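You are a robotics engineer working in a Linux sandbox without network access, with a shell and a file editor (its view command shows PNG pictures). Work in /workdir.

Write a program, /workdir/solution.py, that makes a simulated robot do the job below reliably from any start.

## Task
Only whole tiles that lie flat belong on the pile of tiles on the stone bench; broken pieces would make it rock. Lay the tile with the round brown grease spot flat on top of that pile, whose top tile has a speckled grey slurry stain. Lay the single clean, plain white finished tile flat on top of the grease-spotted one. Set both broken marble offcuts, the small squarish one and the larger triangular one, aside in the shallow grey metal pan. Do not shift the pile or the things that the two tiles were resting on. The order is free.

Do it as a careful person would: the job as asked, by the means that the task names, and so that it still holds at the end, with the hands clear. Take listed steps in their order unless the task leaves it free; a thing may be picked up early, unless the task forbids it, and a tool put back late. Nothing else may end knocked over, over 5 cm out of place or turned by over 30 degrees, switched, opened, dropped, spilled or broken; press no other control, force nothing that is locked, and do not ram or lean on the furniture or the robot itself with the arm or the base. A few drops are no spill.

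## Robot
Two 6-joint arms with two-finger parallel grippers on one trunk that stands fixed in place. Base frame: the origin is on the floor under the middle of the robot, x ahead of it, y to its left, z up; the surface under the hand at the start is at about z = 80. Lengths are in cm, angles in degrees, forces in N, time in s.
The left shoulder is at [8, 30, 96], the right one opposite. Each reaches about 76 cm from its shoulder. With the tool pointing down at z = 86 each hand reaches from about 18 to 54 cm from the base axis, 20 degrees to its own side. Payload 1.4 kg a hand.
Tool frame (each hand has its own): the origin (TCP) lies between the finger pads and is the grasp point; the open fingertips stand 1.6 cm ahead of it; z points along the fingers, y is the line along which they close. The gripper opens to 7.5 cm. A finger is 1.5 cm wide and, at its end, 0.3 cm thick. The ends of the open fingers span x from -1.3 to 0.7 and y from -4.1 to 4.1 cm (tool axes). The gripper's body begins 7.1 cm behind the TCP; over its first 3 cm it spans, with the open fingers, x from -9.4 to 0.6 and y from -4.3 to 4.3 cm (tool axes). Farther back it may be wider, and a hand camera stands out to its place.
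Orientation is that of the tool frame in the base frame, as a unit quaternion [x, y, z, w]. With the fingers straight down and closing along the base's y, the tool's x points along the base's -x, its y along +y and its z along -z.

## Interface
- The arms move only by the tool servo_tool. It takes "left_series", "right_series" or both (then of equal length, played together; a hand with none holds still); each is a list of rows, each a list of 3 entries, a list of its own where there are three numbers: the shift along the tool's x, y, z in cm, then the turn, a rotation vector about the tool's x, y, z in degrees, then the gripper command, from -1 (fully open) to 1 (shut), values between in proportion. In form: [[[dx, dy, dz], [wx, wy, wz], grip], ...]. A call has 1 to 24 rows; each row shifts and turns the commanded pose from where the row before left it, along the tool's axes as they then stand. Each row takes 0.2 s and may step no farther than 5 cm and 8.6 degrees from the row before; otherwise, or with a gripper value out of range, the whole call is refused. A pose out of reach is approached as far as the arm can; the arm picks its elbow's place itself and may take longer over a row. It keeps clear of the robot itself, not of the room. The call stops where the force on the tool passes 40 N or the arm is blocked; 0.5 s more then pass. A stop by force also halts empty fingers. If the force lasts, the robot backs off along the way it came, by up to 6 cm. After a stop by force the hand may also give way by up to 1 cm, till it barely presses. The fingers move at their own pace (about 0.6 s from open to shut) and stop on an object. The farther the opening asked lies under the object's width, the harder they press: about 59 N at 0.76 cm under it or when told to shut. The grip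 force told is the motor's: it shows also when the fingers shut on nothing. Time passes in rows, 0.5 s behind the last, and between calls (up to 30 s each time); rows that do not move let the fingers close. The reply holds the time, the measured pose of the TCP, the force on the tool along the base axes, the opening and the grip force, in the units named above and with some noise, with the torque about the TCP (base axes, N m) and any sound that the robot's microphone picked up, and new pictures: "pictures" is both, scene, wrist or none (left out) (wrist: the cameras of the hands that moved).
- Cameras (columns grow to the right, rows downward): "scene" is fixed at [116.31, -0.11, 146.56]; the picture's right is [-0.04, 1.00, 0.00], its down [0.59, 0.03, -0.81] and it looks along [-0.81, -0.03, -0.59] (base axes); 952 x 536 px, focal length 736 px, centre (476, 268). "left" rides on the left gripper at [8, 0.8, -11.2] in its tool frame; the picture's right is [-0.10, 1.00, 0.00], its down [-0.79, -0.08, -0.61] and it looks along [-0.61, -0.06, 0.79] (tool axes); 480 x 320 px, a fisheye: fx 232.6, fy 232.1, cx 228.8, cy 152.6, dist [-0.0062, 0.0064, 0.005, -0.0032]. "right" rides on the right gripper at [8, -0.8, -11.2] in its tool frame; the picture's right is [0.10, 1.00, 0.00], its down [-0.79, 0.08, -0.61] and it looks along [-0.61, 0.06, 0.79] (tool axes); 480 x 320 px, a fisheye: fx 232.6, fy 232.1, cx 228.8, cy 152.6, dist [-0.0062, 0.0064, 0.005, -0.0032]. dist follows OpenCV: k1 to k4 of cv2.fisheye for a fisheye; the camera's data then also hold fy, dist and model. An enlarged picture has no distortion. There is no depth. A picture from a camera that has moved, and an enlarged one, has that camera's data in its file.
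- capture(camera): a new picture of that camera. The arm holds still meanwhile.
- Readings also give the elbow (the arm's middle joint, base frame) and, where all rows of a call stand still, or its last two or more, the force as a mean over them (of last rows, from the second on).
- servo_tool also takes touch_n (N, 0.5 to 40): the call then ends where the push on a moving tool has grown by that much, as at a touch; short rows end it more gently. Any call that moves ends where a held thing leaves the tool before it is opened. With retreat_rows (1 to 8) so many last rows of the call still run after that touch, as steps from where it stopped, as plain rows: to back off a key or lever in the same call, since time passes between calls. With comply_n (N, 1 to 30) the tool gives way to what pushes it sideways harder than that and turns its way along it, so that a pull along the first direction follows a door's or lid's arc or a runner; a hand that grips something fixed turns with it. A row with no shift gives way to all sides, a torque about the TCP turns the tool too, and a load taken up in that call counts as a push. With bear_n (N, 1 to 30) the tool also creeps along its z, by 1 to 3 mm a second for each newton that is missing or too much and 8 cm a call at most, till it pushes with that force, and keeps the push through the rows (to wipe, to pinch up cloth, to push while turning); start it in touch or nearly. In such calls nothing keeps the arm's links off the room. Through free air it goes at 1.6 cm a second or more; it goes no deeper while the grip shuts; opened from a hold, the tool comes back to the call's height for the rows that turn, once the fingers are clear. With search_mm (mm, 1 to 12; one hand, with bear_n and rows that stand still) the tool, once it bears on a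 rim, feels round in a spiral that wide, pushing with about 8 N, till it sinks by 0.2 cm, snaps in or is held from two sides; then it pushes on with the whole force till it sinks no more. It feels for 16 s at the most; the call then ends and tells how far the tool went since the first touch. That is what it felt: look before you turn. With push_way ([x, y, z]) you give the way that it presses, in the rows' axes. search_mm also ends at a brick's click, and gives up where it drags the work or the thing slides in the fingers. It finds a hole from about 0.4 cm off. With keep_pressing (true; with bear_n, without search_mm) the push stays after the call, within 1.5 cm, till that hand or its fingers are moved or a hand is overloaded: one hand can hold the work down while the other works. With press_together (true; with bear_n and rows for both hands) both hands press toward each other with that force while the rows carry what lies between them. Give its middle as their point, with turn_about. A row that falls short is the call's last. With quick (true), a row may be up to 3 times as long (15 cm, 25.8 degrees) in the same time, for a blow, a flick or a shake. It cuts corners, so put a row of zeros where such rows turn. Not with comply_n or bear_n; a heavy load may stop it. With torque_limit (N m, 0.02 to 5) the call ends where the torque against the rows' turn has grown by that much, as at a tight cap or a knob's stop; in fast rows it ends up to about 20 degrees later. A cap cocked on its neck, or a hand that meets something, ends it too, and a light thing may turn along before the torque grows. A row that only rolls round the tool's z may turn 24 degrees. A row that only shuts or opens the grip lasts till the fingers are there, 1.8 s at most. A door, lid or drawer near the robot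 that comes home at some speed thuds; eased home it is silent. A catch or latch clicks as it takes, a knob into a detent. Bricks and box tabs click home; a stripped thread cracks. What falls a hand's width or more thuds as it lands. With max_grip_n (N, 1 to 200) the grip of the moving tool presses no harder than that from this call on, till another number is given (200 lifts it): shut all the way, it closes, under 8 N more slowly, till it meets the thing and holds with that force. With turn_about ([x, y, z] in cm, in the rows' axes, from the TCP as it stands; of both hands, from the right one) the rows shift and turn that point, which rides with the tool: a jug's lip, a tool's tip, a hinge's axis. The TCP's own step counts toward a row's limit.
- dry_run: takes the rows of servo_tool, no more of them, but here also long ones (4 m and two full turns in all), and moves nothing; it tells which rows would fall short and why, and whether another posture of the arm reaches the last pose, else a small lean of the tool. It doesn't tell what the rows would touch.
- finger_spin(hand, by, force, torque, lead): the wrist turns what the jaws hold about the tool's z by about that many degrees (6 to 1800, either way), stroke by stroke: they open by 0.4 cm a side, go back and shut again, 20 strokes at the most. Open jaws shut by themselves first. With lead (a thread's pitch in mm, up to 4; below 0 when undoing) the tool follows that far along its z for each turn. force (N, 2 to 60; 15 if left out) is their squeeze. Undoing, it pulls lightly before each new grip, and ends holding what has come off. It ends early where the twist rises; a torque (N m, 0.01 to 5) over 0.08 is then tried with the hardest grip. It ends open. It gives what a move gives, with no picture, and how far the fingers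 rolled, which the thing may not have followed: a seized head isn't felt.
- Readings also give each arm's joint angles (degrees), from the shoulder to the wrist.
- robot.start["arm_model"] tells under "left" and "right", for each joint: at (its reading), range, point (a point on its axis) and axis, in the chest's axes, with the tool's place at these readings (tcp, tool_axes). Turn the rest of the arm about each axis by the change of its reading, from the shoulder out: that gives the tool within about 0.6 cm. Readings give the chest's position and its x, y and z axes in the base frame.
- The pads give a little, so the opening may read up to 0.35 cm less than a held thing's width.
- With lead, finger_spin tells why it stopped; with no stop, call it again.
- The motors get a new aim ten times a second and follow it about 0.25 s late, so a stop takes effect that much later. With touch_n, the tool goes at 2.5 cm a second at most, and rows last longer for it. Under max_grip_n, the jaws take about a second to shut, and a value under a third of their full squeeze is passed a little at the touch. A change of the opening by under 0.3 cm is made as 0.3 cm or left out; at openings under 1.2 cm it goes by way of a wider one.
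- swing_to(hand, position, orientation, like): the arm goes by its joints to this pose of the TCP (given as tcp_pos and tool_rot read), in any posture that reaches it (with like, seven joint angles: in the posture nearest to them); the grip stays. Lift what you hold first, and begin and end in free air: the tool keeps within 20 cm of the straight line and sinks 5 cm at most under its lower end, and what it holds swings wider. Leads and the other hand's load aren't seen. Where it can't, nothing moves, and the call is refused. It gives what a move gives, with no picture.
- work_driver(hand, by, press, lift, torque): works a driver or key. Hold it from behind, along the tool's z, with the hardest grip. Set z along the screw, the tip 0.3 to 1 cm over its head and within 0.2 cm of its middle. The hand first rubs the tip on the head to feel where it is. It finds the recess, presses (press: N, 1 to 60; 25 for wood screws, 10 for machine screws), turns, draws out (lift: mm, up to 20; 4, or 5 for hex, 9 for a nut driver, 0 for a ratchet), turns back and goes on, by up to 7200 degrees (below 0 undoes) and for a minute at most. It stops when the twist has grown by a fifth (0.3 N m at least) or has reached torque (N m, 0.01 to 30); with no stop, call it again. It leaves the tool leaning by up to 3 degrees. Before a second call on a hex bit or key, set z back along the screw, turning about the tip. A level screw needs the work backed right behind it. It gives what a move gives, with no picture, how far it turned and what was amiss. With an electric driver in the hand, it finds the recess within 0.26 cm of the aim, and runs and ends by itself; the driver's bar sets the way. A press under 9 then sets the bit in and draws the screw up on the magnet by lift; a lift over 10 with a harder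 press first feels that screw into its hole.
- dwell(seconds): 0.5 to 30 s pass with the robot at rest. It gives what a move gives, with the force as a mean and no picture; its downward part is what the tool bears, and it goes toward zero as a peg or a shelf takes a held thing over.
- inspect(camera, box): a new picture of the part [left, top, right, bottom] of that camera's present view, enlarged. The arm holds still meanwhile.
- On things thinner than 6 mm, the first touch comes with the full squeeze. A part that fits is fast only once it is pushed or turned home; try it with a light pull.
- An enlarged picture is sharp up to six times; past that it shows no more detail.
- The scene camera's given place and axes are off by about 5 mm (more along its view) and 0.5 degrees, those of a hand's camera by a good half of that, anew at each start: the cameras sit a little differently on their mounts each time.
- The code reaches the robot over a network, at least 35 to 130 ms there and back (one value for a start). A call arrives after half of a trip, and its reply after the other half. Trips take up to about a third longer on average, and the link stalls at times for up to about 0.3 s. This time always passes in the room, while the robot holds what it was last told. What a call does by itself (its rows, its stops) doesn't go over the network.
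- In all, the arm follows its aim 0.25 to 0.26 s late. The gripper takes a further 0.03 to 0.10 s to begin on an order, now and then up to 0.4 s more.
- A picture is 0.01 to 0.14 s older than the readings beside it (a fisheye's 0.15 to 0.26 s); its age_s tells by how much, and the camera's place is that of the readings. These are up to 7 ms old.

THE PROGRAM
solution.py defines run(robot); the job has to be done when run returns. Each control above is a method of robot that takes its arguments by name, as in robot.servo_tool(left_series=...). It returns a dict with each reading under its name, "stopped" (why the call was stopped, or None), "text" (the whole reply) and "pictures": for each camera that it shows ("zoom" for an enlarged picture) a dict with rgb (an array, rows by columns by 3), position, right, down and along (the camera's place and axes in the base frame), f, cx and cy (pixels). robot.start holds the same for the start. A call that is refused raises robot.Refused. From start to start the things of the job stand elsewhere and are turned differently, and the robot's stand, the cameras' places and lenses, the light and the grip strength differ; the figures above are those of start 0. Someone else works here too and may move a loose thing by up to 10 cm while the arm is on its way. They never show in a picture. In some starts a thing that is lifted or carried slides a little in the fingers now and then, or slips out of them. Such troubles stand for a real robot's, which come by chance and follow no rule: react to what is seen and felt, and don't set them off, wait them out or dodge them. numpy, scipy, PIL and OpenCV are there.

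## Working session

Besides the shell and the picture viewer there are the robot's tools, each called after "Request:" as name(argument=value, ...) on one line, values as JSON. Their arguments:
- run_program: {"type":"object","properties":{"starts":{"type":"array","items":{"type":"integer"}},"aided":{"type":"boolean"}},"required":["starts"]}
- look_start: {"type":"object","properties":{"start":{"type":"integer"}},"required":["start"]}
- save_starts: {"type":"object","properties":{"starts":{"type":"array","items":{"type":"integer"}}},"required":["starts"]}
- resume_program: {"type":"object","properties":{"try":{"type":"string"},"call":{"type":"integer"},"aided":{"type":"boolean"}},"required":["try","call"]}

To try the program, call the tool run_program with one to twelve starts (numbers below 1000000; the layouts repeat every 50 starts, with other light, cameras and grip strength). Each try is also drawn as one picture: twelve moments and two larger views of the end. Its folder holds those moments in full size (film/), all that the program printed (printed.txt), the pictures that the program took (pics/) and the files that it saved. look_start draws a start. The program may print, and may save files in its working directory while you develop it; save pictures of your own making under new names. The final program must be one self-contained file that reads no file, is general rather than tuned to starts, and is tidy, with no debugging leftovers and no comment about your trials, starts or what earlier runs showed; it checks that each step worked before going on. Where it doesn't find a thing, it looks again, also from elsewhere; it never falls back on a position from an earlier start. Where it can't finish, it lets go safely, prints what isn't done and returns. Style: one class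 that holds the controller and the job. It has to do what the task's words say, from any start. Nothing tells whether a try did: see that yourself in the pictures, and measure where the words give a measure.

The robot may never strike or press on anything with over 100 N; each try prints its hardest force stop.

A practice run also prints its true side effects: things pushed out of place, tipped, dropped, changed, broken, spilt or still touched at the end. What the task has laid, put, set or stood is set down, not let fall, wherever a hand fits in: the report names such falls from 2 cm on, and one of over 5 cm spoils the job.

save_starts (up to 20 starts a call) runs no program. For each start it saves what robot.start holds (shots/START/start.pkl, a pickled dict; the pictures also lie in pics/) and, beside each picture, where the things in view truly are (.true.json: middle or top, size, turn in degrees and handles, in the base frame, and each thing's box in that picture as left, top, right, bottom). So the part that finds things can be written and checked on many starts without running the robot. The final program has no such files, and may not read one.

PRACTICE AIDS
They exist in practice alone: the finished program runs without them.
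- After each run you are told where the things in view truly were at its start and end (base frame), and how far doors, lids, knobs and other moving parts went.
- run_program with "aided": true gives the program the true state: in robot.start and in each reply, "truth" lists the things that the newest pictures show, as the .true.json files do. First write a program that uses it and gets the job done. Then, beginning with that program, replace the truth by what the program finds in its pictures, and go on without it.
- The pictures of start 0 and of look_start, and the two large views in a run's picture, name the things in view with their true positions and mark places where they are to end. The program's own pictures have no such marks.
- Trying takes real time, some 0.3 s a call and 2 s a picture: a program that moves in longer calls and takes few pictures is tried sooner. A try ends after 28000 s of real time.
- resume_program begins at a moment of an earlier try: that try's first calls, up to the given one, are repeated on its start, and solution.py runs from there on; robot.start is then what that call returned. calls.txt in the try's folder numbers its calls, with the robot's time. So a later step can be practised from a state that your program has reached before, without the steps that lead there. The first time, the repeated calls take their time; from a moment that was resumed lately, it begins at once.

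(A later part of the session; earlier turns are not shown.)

```bash
cd /workdir && cat src/30_find.py
```

```text
    # -------------------------------------------------------------- finding things

    def from_above(self, view, kind, z, region, cell):
        """A channel redrawn as a map of the plane at height z, with rows along y: the map,
        the cells' places, and which cells the camera sees."""
        grid = np.stack(np.meshgrid(np.arange(*region[:2], cell), np.arange(*region[2:], cell)), -1)
        spots = pixels(view.picture, view.camera, at_height(grid, z)).astype(np.float32)
        flat = cv2.remap(view.channels[kind], spots[..., 0], spots[..., 1], cv2.INTER_LINEAR,
                         borderMode=cv2.BORDER_REPLICATE)
        coarse = at_height(grid[::3, ::3], z)
        shown = self.visible(view, coarse.reshape(-1, 3)).reshape(coarse.shape[:2])
        return flat, grid, shown.repeat(3, 0).repeat(3, 1)[:len(grid), :grid.shape[1]]

    def score_map(self, view, kind, outline, z, region, cell, yaws, unseen=0.15):
        """How well an outline at height z fits at each cell: the score, its yaw and the cell's
        place.  It scores by its weakest sides, so that a blotch or a corner does not pass."""
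        flat, grid, shown = self.from_above(view, kind, z, region, cell)
        flat = cv2.GaussianBlur(flat, (0, 0), 0.7)
        pad = int(norm(outline).max() / cell) + 3
        rows, columns = flat.shape

        def moved(image, step):
            matrix = np.float32([[1, 0, -step[0]], [0, 1, -step[1]]])
            return cv2.warpAffine(image, matrix, (columns, rows), borderMode=cv2.BORDER_REPLICATE)

        def along(padded, spots):
            corners = np.round(spots / cell).astype(int) + pad
            return sum(padded[j:j + rows, i:i + columns] for i, j in corners) / len(corners)

        cover = np.pad(shown.astype(np.float32), pad)
        best, best_yaw = np.zeros(flat.shape, np.float32), np.zeros(flat.shape)
        for yaw in yaws:
            corners = outline @ turn(yaw * UP)[:2, :2].T
            score = np.ones(flat.shape, np.float32)
            for start, end, normal in zip(corners, np.roll(corners, -1, 0), outward(corners)):
                if kind == "pan":
                    inner, outer = moved(flat, -1.2 / cell * normal), moved(flat, 1.2 / cell * normal)
                    contrast = np.tanh((inner + outer) / 2 - np.abs(inner - outer) / 4 - flat)
                else:
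                    inner, outer = moved(flat, -1.5 * normal), moved(flat, 1.5 * normal)
                    contrast = np.tanh(inner - outer) * np.clip(inner - 2.6, 0, 1)
                spots = start + np.linspace(0.12, 0.88, 14 if kind == "pan" else 8)[:, None] * (end - start)
                side = along(np.pad(contrast * shown, pad), spots) + unseen * (1 - along(cover, spots))
                score *= np.maximum(side, 0.01)
            best_yaw[score > best] = yaw
            best = np.maximum(best, score)
        return best ** (1 / len(outline)), best_yaw, at_height(grid, z)

    def search(self, views, *arguments, **options):
        """The best place for an outline in any of the views, as (score, pose)."""
        found = []
        for view in views:
            scores, yaws, places = self.score_map(view, *arguments, **options)
            index = np.unravel_index(scores.argmax(), scores.shape)
            found.append((scores[index], pose(places[index], turn(yaws[index] * UP))))
        return max(found, key=lambda fit: fit[0])

    def tile_faces(self, views, heights):
        """The three places on which the views agree best that a tile's top face lies there."""
        total, strongest, yaws = 0.0, 0.0, 0.0
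        for view in views:
            scores, yaw, places = map(np.array, zip(*(self.score_map(
                view, "marble", TILE, z, TILE_REGION, 0.4, range(0, 180, 6)) for z in heights)))
            total = total + gaussian_filter(maximum_filter(scores ** 2, (2, 7, 7)), (0.6, 2.5, 2.5), mode="nearest")
            yaws, strongest = np.where(scores > strongest, yaw, yaws), np.maximum(scores, strongest)
        found = []
        for _ in range(3):
            index = np.unravel_index(total.argmax(), total.shape)
            offsets = places - places[index]
            yaw = yaws.ravel()[(strongest * (norm(offsets) < 2.5)).argmax()]
            found.append(pose(places[index], turn(yaw * UP)))
            total[norm(offsets[..., :2]) < 11] = 0
        return found

    def stain(self, views, face):
        """How much darker in blue a face's middle is than its border, by the sharpest views."""
        grid = np.array(list(product(np.linspace(-6.3, 6.3, 43), np.linspace(-4.8, 4.8, 33))))
        points, total, weights = apply(face.pose, at_height(grid, 0)), 0.0, 1e-9
        for view in views:
            shown = self.visible(view, points, face)
            middle, border = shown[norm(grid) < 3], shown[norm(grid) > 5]
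            if middle.mean() > 0.8 and border.mean() > 0.3:
                spots = pixels(view.picture, view.camera, points)
                blue = sample(view.rgb[..., 2], spots)
                weight = np.linalg.eigvalsh(np.cov(spots.T))[0]
                total += weight * (1 - np.percentile(blue[norm(grid) < 3][middle], 10)
                                   / np.median(blue[norm(grid) > 5][border]))
                weights += weight
        return total / weights

    def recognise(self, views, tile):
        """Whether the face that shows in a tile's place is its own, and not the pile's top one."""
        own, beneath = self.stains[tile.name], self.stains[self.top]
        return (self.stain(views, tile) - beneath) * (own - beneath) > 0.35 * (own - beneath) ** 2

    def rack_under(self, views, face):
        """How well a wooden rack under the face explains the views, and where it stands."""
        (x, y, top), cell = place(face.pose) - SLAB * UP, 0.4
        wood = other = 0
        for view, z in product(views, (top - 0.8, BENCH + 0.8)):
            flat, grid, shown = self.from_above(view, "rack", z, around(face.pose, 20), cell)
            wood, other = wood + (shown & (flat > 1)), other + (shown & (flat <= 1))
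        evidence = np.clip((wood - 2.0 * other) / (wood + other + 1), -1, 1).astype(np.float32)
        found = []
        for yaw in heading(levelled(face.pose)) + np.array([0, -6, 6, -12, 12]):
            kernel = outside(RACK, (grid - [x, y])[22:-21, 22:-21] @ turn(yaw * UP)[:2, :2]) < 0
            score = cv2.filter2D(evidence, -1, (kernel / kernel.sum()).astype(np.float32))
            score[norm(grid - [x, y]) > 9] = -1
            index = np.unravel_index(score.argmax(), score.shape)
            found.append((score[index], pose([*grid[index], top], turn(yaw * UP))))
        return max(found, key=lambda fit: fit[0])

    def fit_faces(self, views, need):
        """Add the three tile faces, and go through the views again with the readings of their
        time to place the faces exactly.  An early false match spoils the later ones, so the best
        of several orders is kept.  False, and all is undone, unless the faces are borne out."""
        faces = self.tile_faces(views, np.arange(BENCH + 1, BENCH + 19, 1.5))
        present, before, fits = self.reply, (self.state, self.doubt), []
        for first in range(0, len(views), len(views) // 5 + 1):
            self.things, (self.state, self.doubt), shares = {}, before, {}
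            for number, where in enumerate(faces):
                self.add_thing(number, "marble", TILE, SLAB, where, [1.2, 1.2, 1.4, 0.05, 0.05, 4], TILE_MASS)
            for view, face in product(views[first:] + views[:first], self.things.values()):
                self.reply = view.reply
                shares.setdefault(face.name, []).extend(self.observe(view, [face]).values())
            if all(seen and np.median(seen) > need for seen in shares.values()):
                fits.append((np.mean(sum(shares.values(), [])), self.things, self.state, self.doubt))
        _, self.things, self.state, self.doubt = max(fits, key=lambda fit: fit[0], default=(0, {}, *before))
        for view in views:
            self.reply = view.reply
            self.refresh(view)
        self.reply = present
        return bool(fits)

    def name_tiles(self, views):
        """Tell the three faces apart by their stains and by what they lie on, and add the supports."""
        faces = list(self.things.values())
        stains = {face.name: self.stain(views, face) for face in faces}
        racks = {face.name: self.rack_under(views, face) for face in faces}
        clean, *stained = sorted(faces, key=lambda face: stains[face.name])
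        pile, spotted = sorted(stained, key=lambda face: stains[face.name] + max(racks[face.name][0], 0) / 2)
        self.things = {}
        self.stains = {name: stains[face.name] for name, face in zip(("pile", *TILES), (pile, spotted, clean))}
        for face, name in ((spotted, TILES[0]), (clean, TILES[1])):
            (score, rack), top = racks[face.name], place(face.pose)[2] - SLAB
            if score > 0.1:
                self.add_thing(name + " support", "rack", RACK, top - BENCH, rack, [1.1, 1.1, 0.1, 0.05, 0.05, 4])
            else:
                self.add_thing(name + " support", "wheel", WHEEL, top - BENCH, shifted(face.pose, -SLAB * UP),
                               [0.9, 0.9, 0.05, 0.05, 0.05, 0.05])
            face.name, self.things[name] = name, face
        pile.name, pile.height, self.things["pile"] = "pile", place(pile.pose)[2] - BENCH, pile

    def find_pan(self, views):
        """Search the views for the pan.  True if it was found."""
        score, where = self.search(views, "pan", PAN, BENCH + PAN_HEIGHT / 2, WITHIN_REACH, 0.25, range(0, 180, 3))
        if score > 0.55:
            self.add_thing("pan", "pan", PAN, PAN_HEIGHT, shifted(where, PAN_HEIGHT / 2 * UP), [0.4] * 6)
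        return score > 0.55

    def confirm_pan(self, view):
        """Whether a close view, which may show only a part of the pan, bears its place out."""
        pan = self.things["pan"]
        score, where = self.search([view], "pan", PAN, BENCH + PAN_HEIGHT / 2, around(pan.pose, 13), 0.2,
                                   heading(pan.pose) + np.arange(-6, 7, 1.5), unseen=0.5)
        where = shifted(where, PAN_HEIGHT / 2 * UP)
        if score > 0.62 and norm(place(where) - place(pan.pose)) < 2:
            pan.pose = where
            return True
        return False

    def find_offcut(self, name, views):
        """Search the views for an offcut, if need be also upside down.  True if it was found."""
        self.forget(name)
        fits = []
        for outline in (OFFCUTS[name], OFFCUTS[name][::-1] * [-1, 1]):
            if not fits or fits[0][0] < 0.9:
                score, where = self.search(views, "marble", outline, BENCH + SLAB, WITHIN_REACH, 0.2, range(0, 360, 6))
                fits.append((score - 0.04 * len(fits), where, outline))
        score, where, outline = max(fits, key=lambda fit: fit[0])
        if score < 0.9 and len(views) > 1 and self.find_fallen(name, views):
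            return True
        if score > LIKENESS[name]:
            self.add_thing(name, "offcut", outline, SLAB, where, [0.9, 0.9, 0.1, 0.05, 0.05, 5], OFFCUT_MASS)
        return name in self.things

    def find_tile(self, name, views):
        """Search for a tile on its support, on the pile and on the bench.  True if it was found."""
        self.forget(name)
        for base in (self.things[name + " support"], self.things[self.top]):
            score, where = self.search(views, "marble", TILE, place(base.pose)[2] + SLAB,
                                       around(base.pose, 18), 0.4, range(0, 180, 4))
            if score > 0.75 and outside(self.prism(base)[0], place(where)) < 0:
                tile = self.add_thing(name, "marble", TILE, SLAB, where, [0.8, 0.8, 0.3, 1, 1, 4], TILE_MASS)
                if self.recognise(views, tile):
                    return True
                del self.things[name]
        return self.find_fallen(name, views)

    def edge_field(self, views, grid, cell):
        """What the views agree on at each place of a grid in space, as four rows: the way in which
        brightness rises there, and a matrix M for which d M d rates an edge along d.  It is blank
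        close to the known things, and counts against an edge inside them."""
        field, count = 0, 1.5
        for view in views:
            slope = cv2.Sobel(view.channels["offcut"], -1, 1, 0) + 1j * cv2.Sobel(view.channels["offcut"], -1, 0, 1)
            slope /= np.hypot(np.abs(slope), 1.0)
            spots = pixels(view.picture, view.camera, grid)
            coarse = grid[::3, ::3, ::3]
            shown = self.visible(view, coarse.reshape(-1, 3)).reshape(coarse.shape[:3])
            shown = shown[np.ix_(*(np.minimum((np.arange(n) + 1) // 3, (n - 1) // 3) for n in grid.shape[:3]))]
            span = cell * view.picture["f"] / norm(grid.mean((0, 1, 2)) - place(view.camera))
            blur = float(np.clip(0.4 * span, 0.7, 3))
            single, double = (sample(gaussian_filter(slope.conj() ** power, blur) * blur, spots)[..., None]
                              for power in (1, 2))
            motion = unit(np.stack(np.gradient((spots @ [1, 1j]).astype(np.complex64)), -1)) * 2 ** 0.5
            rows = np.concatenate([single, -double * motion], -1) * shown[..., None]
            field, count = field + (rows[..., None] * motion[..., None, :]).real, count + shown
        field /= count[..., None, None]
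        room = self.room(grid)
        field[room < 0.7] = np.eye(4, 3, -1) * np.minimum(room[room < 0.7, None, None] + 0.6, 0)
        return field

    @staticmethod
    def rate_slab(outline, poses, field, origin, cell):
        """How well a slab at these poses fits an edge field: by edges along all its sides and,
        the more so the smaller it is, by faces that are brighter the more they look up."""
        top, foot = np.split(slab_corners(outline), 2)
        starts, ends = np.array([top, foot, top]), np.array([np.roll(top, -1, 0), np.roll(foot, -1, 0), foot])
        points = np.linspace(starts, ends, 11, axis=2)[:, :, 1::2]
        ways, normals, ups = unit(ends - starts)[0], at_height(outward(outline), 0), np.tile(UP, (len(top), 1))
        faces = np.array([[ups, -ups, normals], [normals, normals, np.roll(normals, 1, 0)]])
        into_faces = np.array([[-normals, -normals, ways], [-ups, ups, -np.roll(ways, 1, 0)]])
        cells = np.round((apply(poses, points.reshape(-1, 3)) - origin) / cell).astype(int)
        cells = np.ravel_multi_index(np.moveaxis(cells, -1, 0), field.shape[:3], mode="clip")
        edges = field.reshape(-1, 4, 3)[cells.reshape(len(poses), *points.shape[:3])].mean(3)
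        ways = ways @ np.swapaxes(axes(poses), -1, -2)
        sides = np.einsum("nsi,nsij,nsj->ns", ways, edges[:, :2, :, 1:].mean(1), ways)
        light = np.maximum(np.einsum("fesi,ni->nfes", faces, poses[:, 2, :3]), 0) ** 2
        rise = np.einsum("nfes,fesi,nesi->n", light, into_faces, edges[..., 0, :] @ axes(poses)[:, None])
        share = min(0.5, 1.6 / norm(outline).max())
        return ((np.maximum(sides, -0.03) + 0.04).prod(1) ** ((1 - share) / len(outline))
                * (np.maximum(rise / light.sum((1, 2, 3)), -0.01) + 0.04) ** share)

    def fit_slab(self, outline, views, near):
        """The best pose near a place for a slab that touches the bench in any attitude, and its
        score: the best of many guesses climb through ever sharper copies of the edge field."""
        size = 2 * norm(outline).max()
        cell, (left, right, front, back) = 0.2 + size / 77, around(near, 12 + size / 2)
        grid = np.moveaxis(np.mgrid[left:right:cell, front:back:cell, BENCH - cell:BENCH + 0.9 * size + 1:cell], 0, -1)
        field, origin = self.edge_field(views, grid, cell), grid[0, 0, 0]
        x, y, yaw, tilt = self.random.uniform([left, front, 0, 0], [right, back, 360, 180], (150000, 4)).T
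        lowest = self.random.choice(np.degrees(np.arctan2(*outward(outline).T)), len(x))
        rotations = Rotation.from_euler("ZXZ", np.c_[yaw, tilt, lowest + 180], degrees=True).as_matrix()
        crowd = grounded(outline, pose(np.c_[x, y, 0 * x], rotations))
        for stage, blur in enumerate(np.geomspace(max(size / 14, 0.5), cell / 2, 6)):
            soft = gaussian_filter(field, (blur / cell,) * 3 + (0, 0)) * float(np.hypot(1, blur / cell))

            def rate(poses):
                return np.concatenate([self.rate_slab(outline, part, soft, origin, cell)
                                       for part in np.array_split(poses, len(poses) // 4000 + 1)])

            crowd = crowd[np.argsort(-rate(crowd))[:int(1000 / 1.6 ** stage)]]
            for _ in range(4):
                steps = self.random.normal(0, blur * np.repeat([0.7, 100 / size], 3), (len(crowd), 16, 6))
                brood = grounded(outline, nudged(crowd[:, None], steps * np.linspace(0, 1.2, 16)[:, None]))
                crowd = brood[np.arange(len(crowd)), rate(brood.reshape(-1, 4, 4)).reshape(-1, 16).argmax(1)]
        scores = rate(crowd)
        return scores.max(), crowd[scores.argmax()]

    def find_fallen(self, name, views):
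        """Search near its last place for a tile or offcut that leans on something or stands on
        edge.  True if it was found.  A tile's x axis is made to point down or away."""
        if name not in self.last_places:
            return False
        outline = OFFCUTS.get(name, TILE)
        score, where = self.fit_slab(outline, views, self.last_places[name])
        if score < 0.18 or name in OFFCUTS and abs(where[2, 2]) > 0.98:
            return False
        if name in TILES:
            x, z = np.sign([where[0, 0] - where[2, 0], where[2, 2]])
            where = where @ pose([0, 0, min(z, 0) * SLAB], np.diag([x, x * z, z]))
        kind, mass = ("marble", TILE_MASS) if name in TILES else ("offcut", OFFCUT_MASS)
        self.add_thing(name, kind, outline, SLAB, where, [0.6, 0.6, 0.3, 3, 3, 3], mass).fallen = True
        return True

    def sweep(self, higher=0):
        """Views of the bench from several places of each empty hand, and then from the scene
        camera with those hands out of the way.  After a setback the places vary a little."""
        empty = [hand for hand in HANDS if self.arms[hand].load is None]
        for hand, ((x, y, z), yaw, pitch) in product(empty, OUTLOOKS):
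            x, y = (x, y) + self.random.uniform(-3, 3, 2) * any(self.setbacks.values())
            outlook = hand_pose([x, y * SIDES[hand], BENCH + z + higher], yaw * SIDES[hand], pitch - 2.5 * higher)
            self.make_room_for(hand)
            if self.clearance(hand, outlook, OPEN) > 1 and self.leeway(hand, outlook) > 0:
                self.travel(hand, outlook)
                yield self.capture(hand)
        for hand in empty:
            self.rest(hand)
        yield self.capture("scene")

    def survey(self):
        """Find the pile, the two tiles and what they rest on, the pan and the offcuts."""
        self.things, views = {}, []
        for hand in HANDS:
            tool = self.tool(hand)
            self.reach(hand, shifted(tool, [-2, 0, BENCH + 20 - place(tool)[2]]), pace=3)
        for higher, need in ((0, 0.75), (6, FOUND)):
            views += self.sweep(higher)
            if self.fit_faces(views, need):
                break
        else:
            raise Setback("the pile and the two tiles were not all found")
        zooms = [(self.zoom_view(face), face) for face in self.things.values()]
        self.name_tiles(views + [view for view, face in zooms if view and self.observe(view, [face])])
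        self.find_pan(views)
        for name in OFFCUTS:
            self.find_offcut(name, views)
        self.watch([self.things[name + " support"] for name in TILES])

    def review(self):
        """Look everything over, and search for what is not where it was."""
        loose = {**dict.fromkeys(OFFCUTS, self.find_offcut), **dict.fromkeys(TILES, self.find_tile)}
        for name in loose.keys() & self.things.keys():
            self.loosen(self.things[name], [0.3, 0.3, 0, 0, 0, 2])
        for higher in (0, 6):
            views, votes = [], dict.fromkeys(loose, 0)
            for view in self.sweep(higher):
                views.append(view)
                for name, share in self.take_in(view).items():
                    votes[name] = votes.get(name, 0) + (1 if share >= FOUND else -0.6)
            found = [self.find_pan(views)]
            found += [votes[name] > 0 or name in self.stacked or find(name, views) for name, find in loose.items()]
            if all(found):
                break
        if self.stacked:
            top = self.things[self.stacked.pop()]
            if self.is_flush(top, 1.5) and (top.name == TILES[0] or votes[top.name] > 0 and self.recognise(views, top)):
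                self.stacked.append(top.name)
```

```bash
cd /workdir && cat src/00_head.py && cat devjob.py
```

```text
"""Lay two whole tiles on the pile and set two offcuts aside in the pan.

The tiles are wider than the jaws, so each is pinched by its faces where it overhangs
its support, laid on the pile with the pinched end overhanging, and pushed flush.
The offcuts are picked up from above.

One Kalman filter holds the places of all things and the errors of the arms and cameras;
every picture updates it by matching the things' edges.  Lengths are in cm, angles in
degrees, and a pose is a 4 x 4 matrix in the base frame.
"""
from collections import Counter
from functools import reduce
from itertools import product
from types import SimpleNamespace as Record

import cv2
import numpy as np
from scipy.ndimage import gaussian_filter, gaussian_filter1d, map_coordinates, maximum_filter, maximum_filter1d
from scipy.spatial import ConvexHull
from scipy.spatial.transform import Rotation

HANDS = ("left", "right")
SIDES = {"left": 1, "right": -1}
JOINTS = [0, 1, 3, 4, 5, 6]
UP = np.array([0.0, 0.0, 1.0])
BENCH = 80.0
SLAB = 1.0
OPEN = 7.5
ROW = (4.9, 8.5)


def rectangle(length, width):
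    return np.array([[1, 1], [-1, 1], [-1, -1], [1, -1]]) * [length / 2, width / 2]


# Outlines run anticlockwise about a thing's origin, which is the middle of its top face.
TILE = rectangle(15.0, 12.0)
PAN = rectangle(16.7, 12.7)
PAN_HEIGHT, PAN_FLOOR, PAN_WALL = 2.2, 0.2, 0.4
RACK = rectangle(15.0, 16.4)
WHEEL = 5.0 * np.array([[np.cos(a), np.sin(a)] for a in np.arange(24) * np.pi / 12])
OFFCUTS = {
    "triangular offcut": np.array([[-4.68, -1.63], [5.22, -1.63], [-0.54, 3.26]]),
    "small offcut": np.array([[-1.71, -1.23], [1.96, -1.23], [1.47, 1.62], [-1.99, 0.78]]),
}
TILES = ("grease-spotted tile", "finished tile")
TILE_MASS, OFFCUT_MASS = 0.49, 0.05
TIPS = np.arange(0, 15.1, 2.5)
RUN_UP = 2.5
NARROW = 1.4
TRUNK = (rectangle(22.0, 90.0), 0.0, 93.0)
UNSURVEYED = (rectangle(60.0, 120.0) + [65, 0], BENCH, BENCH + 15)

# The part of the bench that is searched for loose things, and the places (with yaw and pitch)
# from which the left hand looks over it; the right hand's are their mirror images.
WITHIN_REACH = (20, 64, -54, 46)
TILE_REGION = (28, 84, -50, 56)
OUTLOOKS = [((44, 20, 28), -10, 62), ((37, 9, 23), -25, 79), ((34, 30, 21), 0, 85), ((30, 44, 22), 30, 75)]

# The score from which a match counts as that offcut; small outlines are more easily mimicked.
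LIKENESS = {"triangular offcut": 0.68, "small offcut": 0.83}

# The share of a thing's visible edges that must be found for it to count as seen.
FOUND = 0.55

# How often the job may be taken up anew, in all and for any one thing.
ATTEMPTS, PATIENCE = 30, 8

# A finger is a wedge-shaped plate.  By tool z: its far edge in x, and its thickness.
FINGER_Z = [-6.7, -4.9, -4.4, -3.6, -1.0, 1.6]
FINGER_X = [-9.4, -9.4, -7.0, -5.5, -3.0, -0.55]
FINGER_THICK = [2.3, 2.3, 2.0, 1.6, 0.7, 0.3]
FINGER_EDGE = 0.6
FINGER_TIP = 1.6

# Degrees that each joint's motor yields per N m, and by which friction holds the joint back.
SOFTNESS = np.array([0.72, 0.72, 0.72, 5.7, 5.7, 5.7])
FRICTION = np.array([0.15, 0.55, 0.35, 0.2, 0.2, 0.2])

# Standard deviations that the filter starts with.
ARM_DOUBT = [1.5] * 6 + [0.1, 0.15, 0.4, 0.5, 0.8] + [0.6] * 3 + [0.7] * 3 + [0.15] * 3
ARM_GIVE = [0.05, 0.05, 0.5, 0.7, 0.5]
DRIFT_DOUBT = [0.15] * 3 + [0.3] * 3
MOUNT_DOUBT = [0.25] * 3 + [0.3] * 3
SCENE_DOUBT = [0.7] * 3 + [0.5] * 3


# ------------------------------------------------------------------ geometry

def turn(vector):
    """Rotation matrices of rotation vectors."""
    vector = np.array(vector, float)
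    matrix = Rotation.from_rotvec(vector.reshape(-1, 3), degrees=True).as_matrix()
    return matrix.reshape(vector.shape + (3,))


def pose(position=(0, 0, 0), rotation=np.eye(3)):
    position, rotation = np.asarray(position, float), np.asarray(rotation)
    result = np.zeros(np.broadcast_shapes(position.shape[:-1], rotation.shape[:-2]) + (4, 4))
    result[..., :3, :3], result[..., :3, 3], result[..., 3, 3] = rotation, position, 1.0
    return result


def hand_pose(position, yaw, pitch, roll=0):
    """A tool that points to the yaw and dips by the pitch; unrolled, its jaws close sideways."""
    yaw, pitch, roll = (np.array(angle)[..., None] for angle in (yaw, pitch, roll))
    return pose(position, turn(yaw * UP) @ turn((90 + pitch) * [0, 1, 0]) @ turn(roll * UP))


def place(poses):
    return poses[..., :3, 3]


def axes(poses):
    return poses[..., :3, :3]


def heading(poses):
    return np.degrees(np.arctan2(poses[..., 1, 0], poses[..., 0, 0]))


def apply(poses, points):
    return points @ np.swapaxes(axes(poses), -1, -2) + place(poses)[..., None, :]


def shifted(poses, shift):
    return pose(place(poses) + shift, axes(poses))


def nudged(poses, step):
    """Poses shifted and turned about their own origins by six-vectors in base axes."""
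    return pose(place(poses) + step[..., :3], turn(step[..., 3:]) @ axes(poses))


def levelled(where):
    """A tile's pose laid level, with its x axis pointing away from the robot."""
    return pose(place(where), turn(((heading(where) + 90) % 180 - 90) * UP))


def leaned(where, limit):
    """A slab's axes, turned the shortest way until it slopes by no more than the limit."""
    normal = where[:3, 2] * np.copysign(1, where[2, 2])
    slope = np.degrees(np.arctan2(norm(normal[:2]), normal[2]))
    return turn(max(slope - limit, 0) * unit(np.cross(normal, UP))) @ axes(where)


def tipped(where, pivot, angle):
    """A tile's pose with the near end raised about a line on its underside, at x = pivot."""
    hinge = pose([pivot, 0, -SLAB])
    return where @ hinge @ pose(rotation=turn([0, angle, 0])) @ np.linalg.inv(hinge)


def step_between(start, end):
    """The six-vector by which start must be nudged to become end."""
    rotation = axes(end) @ np.swapaxes(axes(start), -1, -2)
    vector = Rotation.from_matrix(rotation.reshape(-1, 3, 3)).as_rotvec(degrees=True)
    return np.concatenate([place(end) - place(start), vector.reshape(rotation.shape[:-1])], -1)


def lever(arm):
    """How a nudge of one pose moves another that rides on it at the given offset."""
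    matrix = np.eye(6)
    matrix[:3, 3:] = np.radians(np.cross(np.eye(3), arm)).T
    return matrix


def norm(vectors):
    return np.linalg.norm(vectors, axis=-1)


def unit(vectors):
    return vectors / (norm(vectors)[..., None] + 1e-9)


def at_height(outline, z):
    return np.concatenate([outline, np.full(outline.shape[:-1] + (1,), float(z))], -1)


def slab_corners(outline):
    return np.concatenate([at_height(outline, 0), at_height(outline, -SLAB)])


def grounded(outline, poses):
    """A slab's poses, raised or lowered until its lowest corner is on the bench."""
    return shifted(poses, (BENCH - apply(poses, slab_corners(outline))[..., 2:].min(-2)) * UP)


def around(where, reach):
    """The square region about a pose, as its bounds in x and y."""
    x, y, _ = place(where)
    return x - reach, x + reach, y - reach, y + reach


def outward(outline):
    """Outward normals of an outline's sides."""
    sides = unit(np.roll(outline, -1, 0) - outline)
    return np.stack([sides[:, 1], -sides[:, 0]], -1)


def outside(outline, points):
    """How far points lie outside a convex outline; below zero inside."""
    x, y = np.moveaxis(points[..., :2], -1, 0).copy()
    return reduce(np.maximum, (normal[0] * x + normal[1] * y - normal @ corner
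                               for corner, normal in zip(outline, outward(outline))))


def distance(solid, points):
    """Signed distance of points from an upright prism (outline, bottom, top)."""
    outline, bottom, top = solid
    beside = outside(outline, points)
    over = np.maximum(points[..., 2] - top, bottom - points[..., 2])
    return (np.hypot(np.maximum(beside, 0), np.maximum(over, 0))
            + np.minimum(np.maximum(beside, over), 0))


def pixels(picture, camera, points):
    """Where points show in a picture taken from the camera pose."""
    local = (points - place(camera)) @ axes(camera)
    if "dist" in picture:
        radius = norm(local[..., :2]) + 1e-9
        angle = np.arctan2(radius, local[..., 2])
        bend = 1 + sum(k * angle ** (2 * i + 2) for i, k in enumerate(picture["dist"]))
        scale = np.where(angle < 1.08, angle * bend, 9.0) / radius
    else:
        scale = 1 / np.maximum(local[..., 2], 1e-3)
    focal = [picture["f"], picture.get("fy", picture["f"])]
    return local[..., :2] * scale[..., None] * focal + [picture["cx"] - 0.5, picture["cy"] - 0.5]


def in_frame(image, spots, border=3):
    return ((spots > border) & (spots < np.array(image.shape[1::-1]) - 1 - border)).all(-1)


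def sample(image, spots):
    return map_coordinates(image, [spots[..., 1], spots[..., 0]], order=1, mode="nearest")


class Setback(Exception):
    """A step did not work out and has to be tried anew."""


class TileJob:
    """The controller of both arms and the job that they do."""

    def __init__(self, robot):
        self.robot = robot
        self.reply = robot.start
        self.random = np.random.default_rng(0)
        self.state, self.doubt = np.zeros(0), np.zeros((0, 0))
        self.scene_slot = self.new_slot(SCENE_DOUBT)
        self.scene = robot.start["pictures"]["scene"]
        self.arms = {hand: self.describe_arm(hand) for hand in HANDS}
        self.things = {}
        self.last_places = {}
        self.stains = {}
        self.stacked = []
        self.setbacks = Counter()

    @property
    def top(self):
        """The name of the pile's uppermost tile that lies flush."""
        return ("pile", *self.stacked)[-1]

import sys;sys.path.insert(0,'/workdir')
from off import *
import os,traceback,copy
def named(lst):
    d={}
    for t in lst:
        n={'slurry-stained tile':'pile','settling pan':'pan','drying rack':'rack','spare polishing wheel':'wheel'}.get(t['name'],t['name'])
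        if n=='marble offcut': n='small offcut' if max(t['size'])<5 else 'triangular offcut'
        d[n]=t
    return d
class Dev(TileJob):
    n=0;calls=0;T={};log=[];draw=True
    def call(self,control,**a):
        self.calls+=1
        if self.calls>700: raise SystemExit('too many calls')
        if not hasattr(self,'cmd'): self.cmd={h:self.reading(h) for h in HANDS};self.soft=[]
        r=super().call(control,**a)
        for h in HANDS:
            for d,w,g in a.get(h+'_series',[]): self.cmd[h]=self.cmd[h]@pose(d,turn(w))
            if h+'_series' in a: self.soft.append((self.calls,h,self.joints_for(h,self.cmd[h]),self.joints_for(h,self.reading(h)),self.strains(h,self.reading(h))[2],place(self.tool(h))))
        if control in('capture','inspect'):
            if 'truth' in r:
                tr=r['truth'];self.T={**self.T,**named(tr['things'] if isinstance(tr,dict) else tr)}
            self.log.append((control,a,{k:v for k,v in r.items() if k!='text'},self.calls,copy.deepcopy({k:getattr(self,k) for k in('state','doubt','things','arms','stacked','setbacks','T','stains','last_places')})))
        if r.get('stopped'): print('   STOPPED',self.calls,r['stopped'])
        return r
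    def err(self,t):
        n={'rack':'rack','wheel':'wheel'}.get(t.kind,t.name)
        if n not in self.T: return ''
        T=self.T[n];w=self.where(t);c=apply(w,np.array([[0,0,-(t.height if t.name!='pile' else 1)/2]]))[0]
        return '%s/%.1f'%(np.round(c-T['centre'],2),(heading(w)+(0 if t.name in OFFCUTS else 90)-T['yaw']+90)%180-90)+(' tilt %.1f/%s'%(np.degrees(np.arccos(min(1,w[2,2]))),T['tilt']) if T['tilt'] or w[2,2]<.9999 else '')
    def observe(self,view,things,*a,**k):
        things=list(things);before={h:self.tool(h) for h in HANDS}
        sh=super().observe(view,things,*a,**k)
        self.n+=1
        if not sh: return sh
        if self.draw: cv2.imwrite('o%04d_%s.jpg'%(self.calls,view.source),overlay(self,view,[t for t in self.things.values() if t.kind!='pan'],2 if view.source!='scene' else 1))
        print(' obs',self.calls,view.source[0],'' if view.source=='scene' else 'd%.1f'%norm(step_between(before[view.source],self.tool(view.source))[:3]),' | '.join('%s %.2f %s'%(str(t.name)[:4] if t.kind in('marble','offcut') else t.kind,sh[t.name],self.err(t)) for t in things if t.name in sh))
        return sh
    def reach(self,hand,goal,pace=2.,settle=0):
        super().reach(hand,goal,pace,settle)
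        print(' reach',hand,'call',self.calls,place(goal),'miss',step_between(goal,self.tool(hand)),'F',self.reply[hand+'_contact_force'],'w',self.width(hand))
    def grip(self,hand,opening,steps=1):
        a=self.tool(hand);super().grip(hand,opening,steps)
        print(' grip',hand,'call',self.calls,opening,'->',self.width(hand),self.reply[hand+'_grip_force'],'moved',step_between(a,self.tool(hand)),'F',self.reply[hand+'_contact_force'])
    def bear(self,hand,share):
        a=self.tool(hand);r=super().bear(hand,share)
        print(' bear',hand,'call',self.calls,share,'moved',step_between(a,self.tool(hand)),'F',self.reply[hand+'_contact_force'],self.reply[hand+'_grip_force']);return r
    def dump(self): pickle.dump((self.robot.start,self.log),open('log.pkl','wb'));pickle.dump(self.soft,open('soft.pkl','wb'))

    def find_pan(self,views):
        r=super().find_pan(views);print('FIND pan',self.calls,len(views),r,r and self.err(self.things['pan']));return r
    def confirm_pan(self,v):
        r=super().confirm_pan(v);print('FIND confirm pan',self.calls,r,self.err(self.things['pan']));return r
    def find_offcut(self,name,views):
        r=super().find_offcut(name,views);print('FIND',name,self.calls,len(views),r,r and self.err(self.things[name]));return r
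    def find_tile(self,name,views):
        r=super().find_tile(name,views);print('FIND',name,self.calls,len(views),r,r and self.err(self.things[name]));return r
    def fit_slab(self,outline,views,near):
        r=super().fit_slab(outline,views,near);print('FIND slab',self.calls,len(outline),'%.3f'%r[0],place(r[1]),r[1][:3,2]);return r
for _n in 'rake_offcut take_tile lay_tile release_tile push_tile take_offcut set_offcut_down review put_back bring'.split():
    def _w(self,*a,_n=_n,**k):
        print('##',_n,self.calls,'t=%.0f'%self.reply['t'],[getattr(x,'name',x) for x in a if not isinstance(x,np.ndarray)]);return getattr(TileJob,_n)(self,*a,**k)
    setattr(Dev,_n,_w)
def devrun(robot,draw=True):
    sys.stdout=open('dev.txt','w',buffering=1)
    j=Dev(robot);j.draw=draw;t0=time.process_time()
    try: j.work()
    except (Exception,SystemExit): traceback.print_exc(file=sys.stdout)
    print('END calls',j.calls,'t=%.0f'%j.reply['t'],'cpu %.0f'%(time.process_time()-t0))
    j.dump();sys.stdout.close();sys.stdout=sys.__stdout__
    print(''.join(l for l in open('dev.txt') if l.startswith(('Setback','Not done','Done','END','Traceback','   STOP')))[-1200:])

def upgrade(j):
    for t in j.things.values(): t.fallen=getattr(t,'fallen',False)
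    j.stains=j.stains or {'pile':.09,TILES[0]:.25,TILES[1]:.01}
def old_stains(st,log):
    j=TileJob(Record(start=st));k=next(i for i,l in enumerate(log) if 'pile' in l[4]['things']);j.__dict__.update(copy.deepcopy(log[k][4]));upgrade(j);views=[]
    for c,a,r,n,d in log[:k]:
        j.reply={**j.reply,**r};views.append(j.view(a['camera'],r['pictures']['zoom' if c=='inspect' else a['camera']]))
    return {n:j.stain(views,j.things[n]) for n in('pile',*TILES)}
def snap(run,s,call):
    st,log=logged(run,s);j=Dev(Record(start=st));j.draw=False
    for c,a,r,n,d in log:
        if n==call:
            j.__dict__.update(d);j.reply=r;j.calls=n;j.stains=d.get('stains') or old_stains(st,log);upgrade(j)
            return j,j.view(a['camera'],r['pictures']['zoom' if c=='inspect' else a['camera']])

def devresume(robot,run,s,call,review=False,drop=False):
    sys.stdout=open('dev.txt','w',buffering=1)
    j,v=snap(run,s,call);start=j.robot.start;j.draw=True
    if drop: j.last_places={o[0]:o[1] for o in pickle.load(open(f'/workdir/runs/{run:03d}_start{s}/drop.pkl','rb'))[1]}
    class Wrap:
        def __getattr__(s,k): return start if k=='start' else getattr(robot,k)
    j.reply={**j.reply,**robot.start};j.robot=Wrap();j.survey=j.review if review else (lambda:0);t0=time.process_time()
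    try: j.work()
    except (Exception,SystemExit): traceback.print_exc(file=sys.stdout)
    print('END calls',j.calls,'t=%.0f'%j.reply['t'],'cpu %.0f'%(time.process_time()-t0))
    j.dump();sys.stdout.close();sys.stdout=sys.__stdout__
    print(''.join(l for l in open('dev.txt') if l.startswith(('Setback','Not done','Done','END','Traceback','   STOP')))[-1200:])
```

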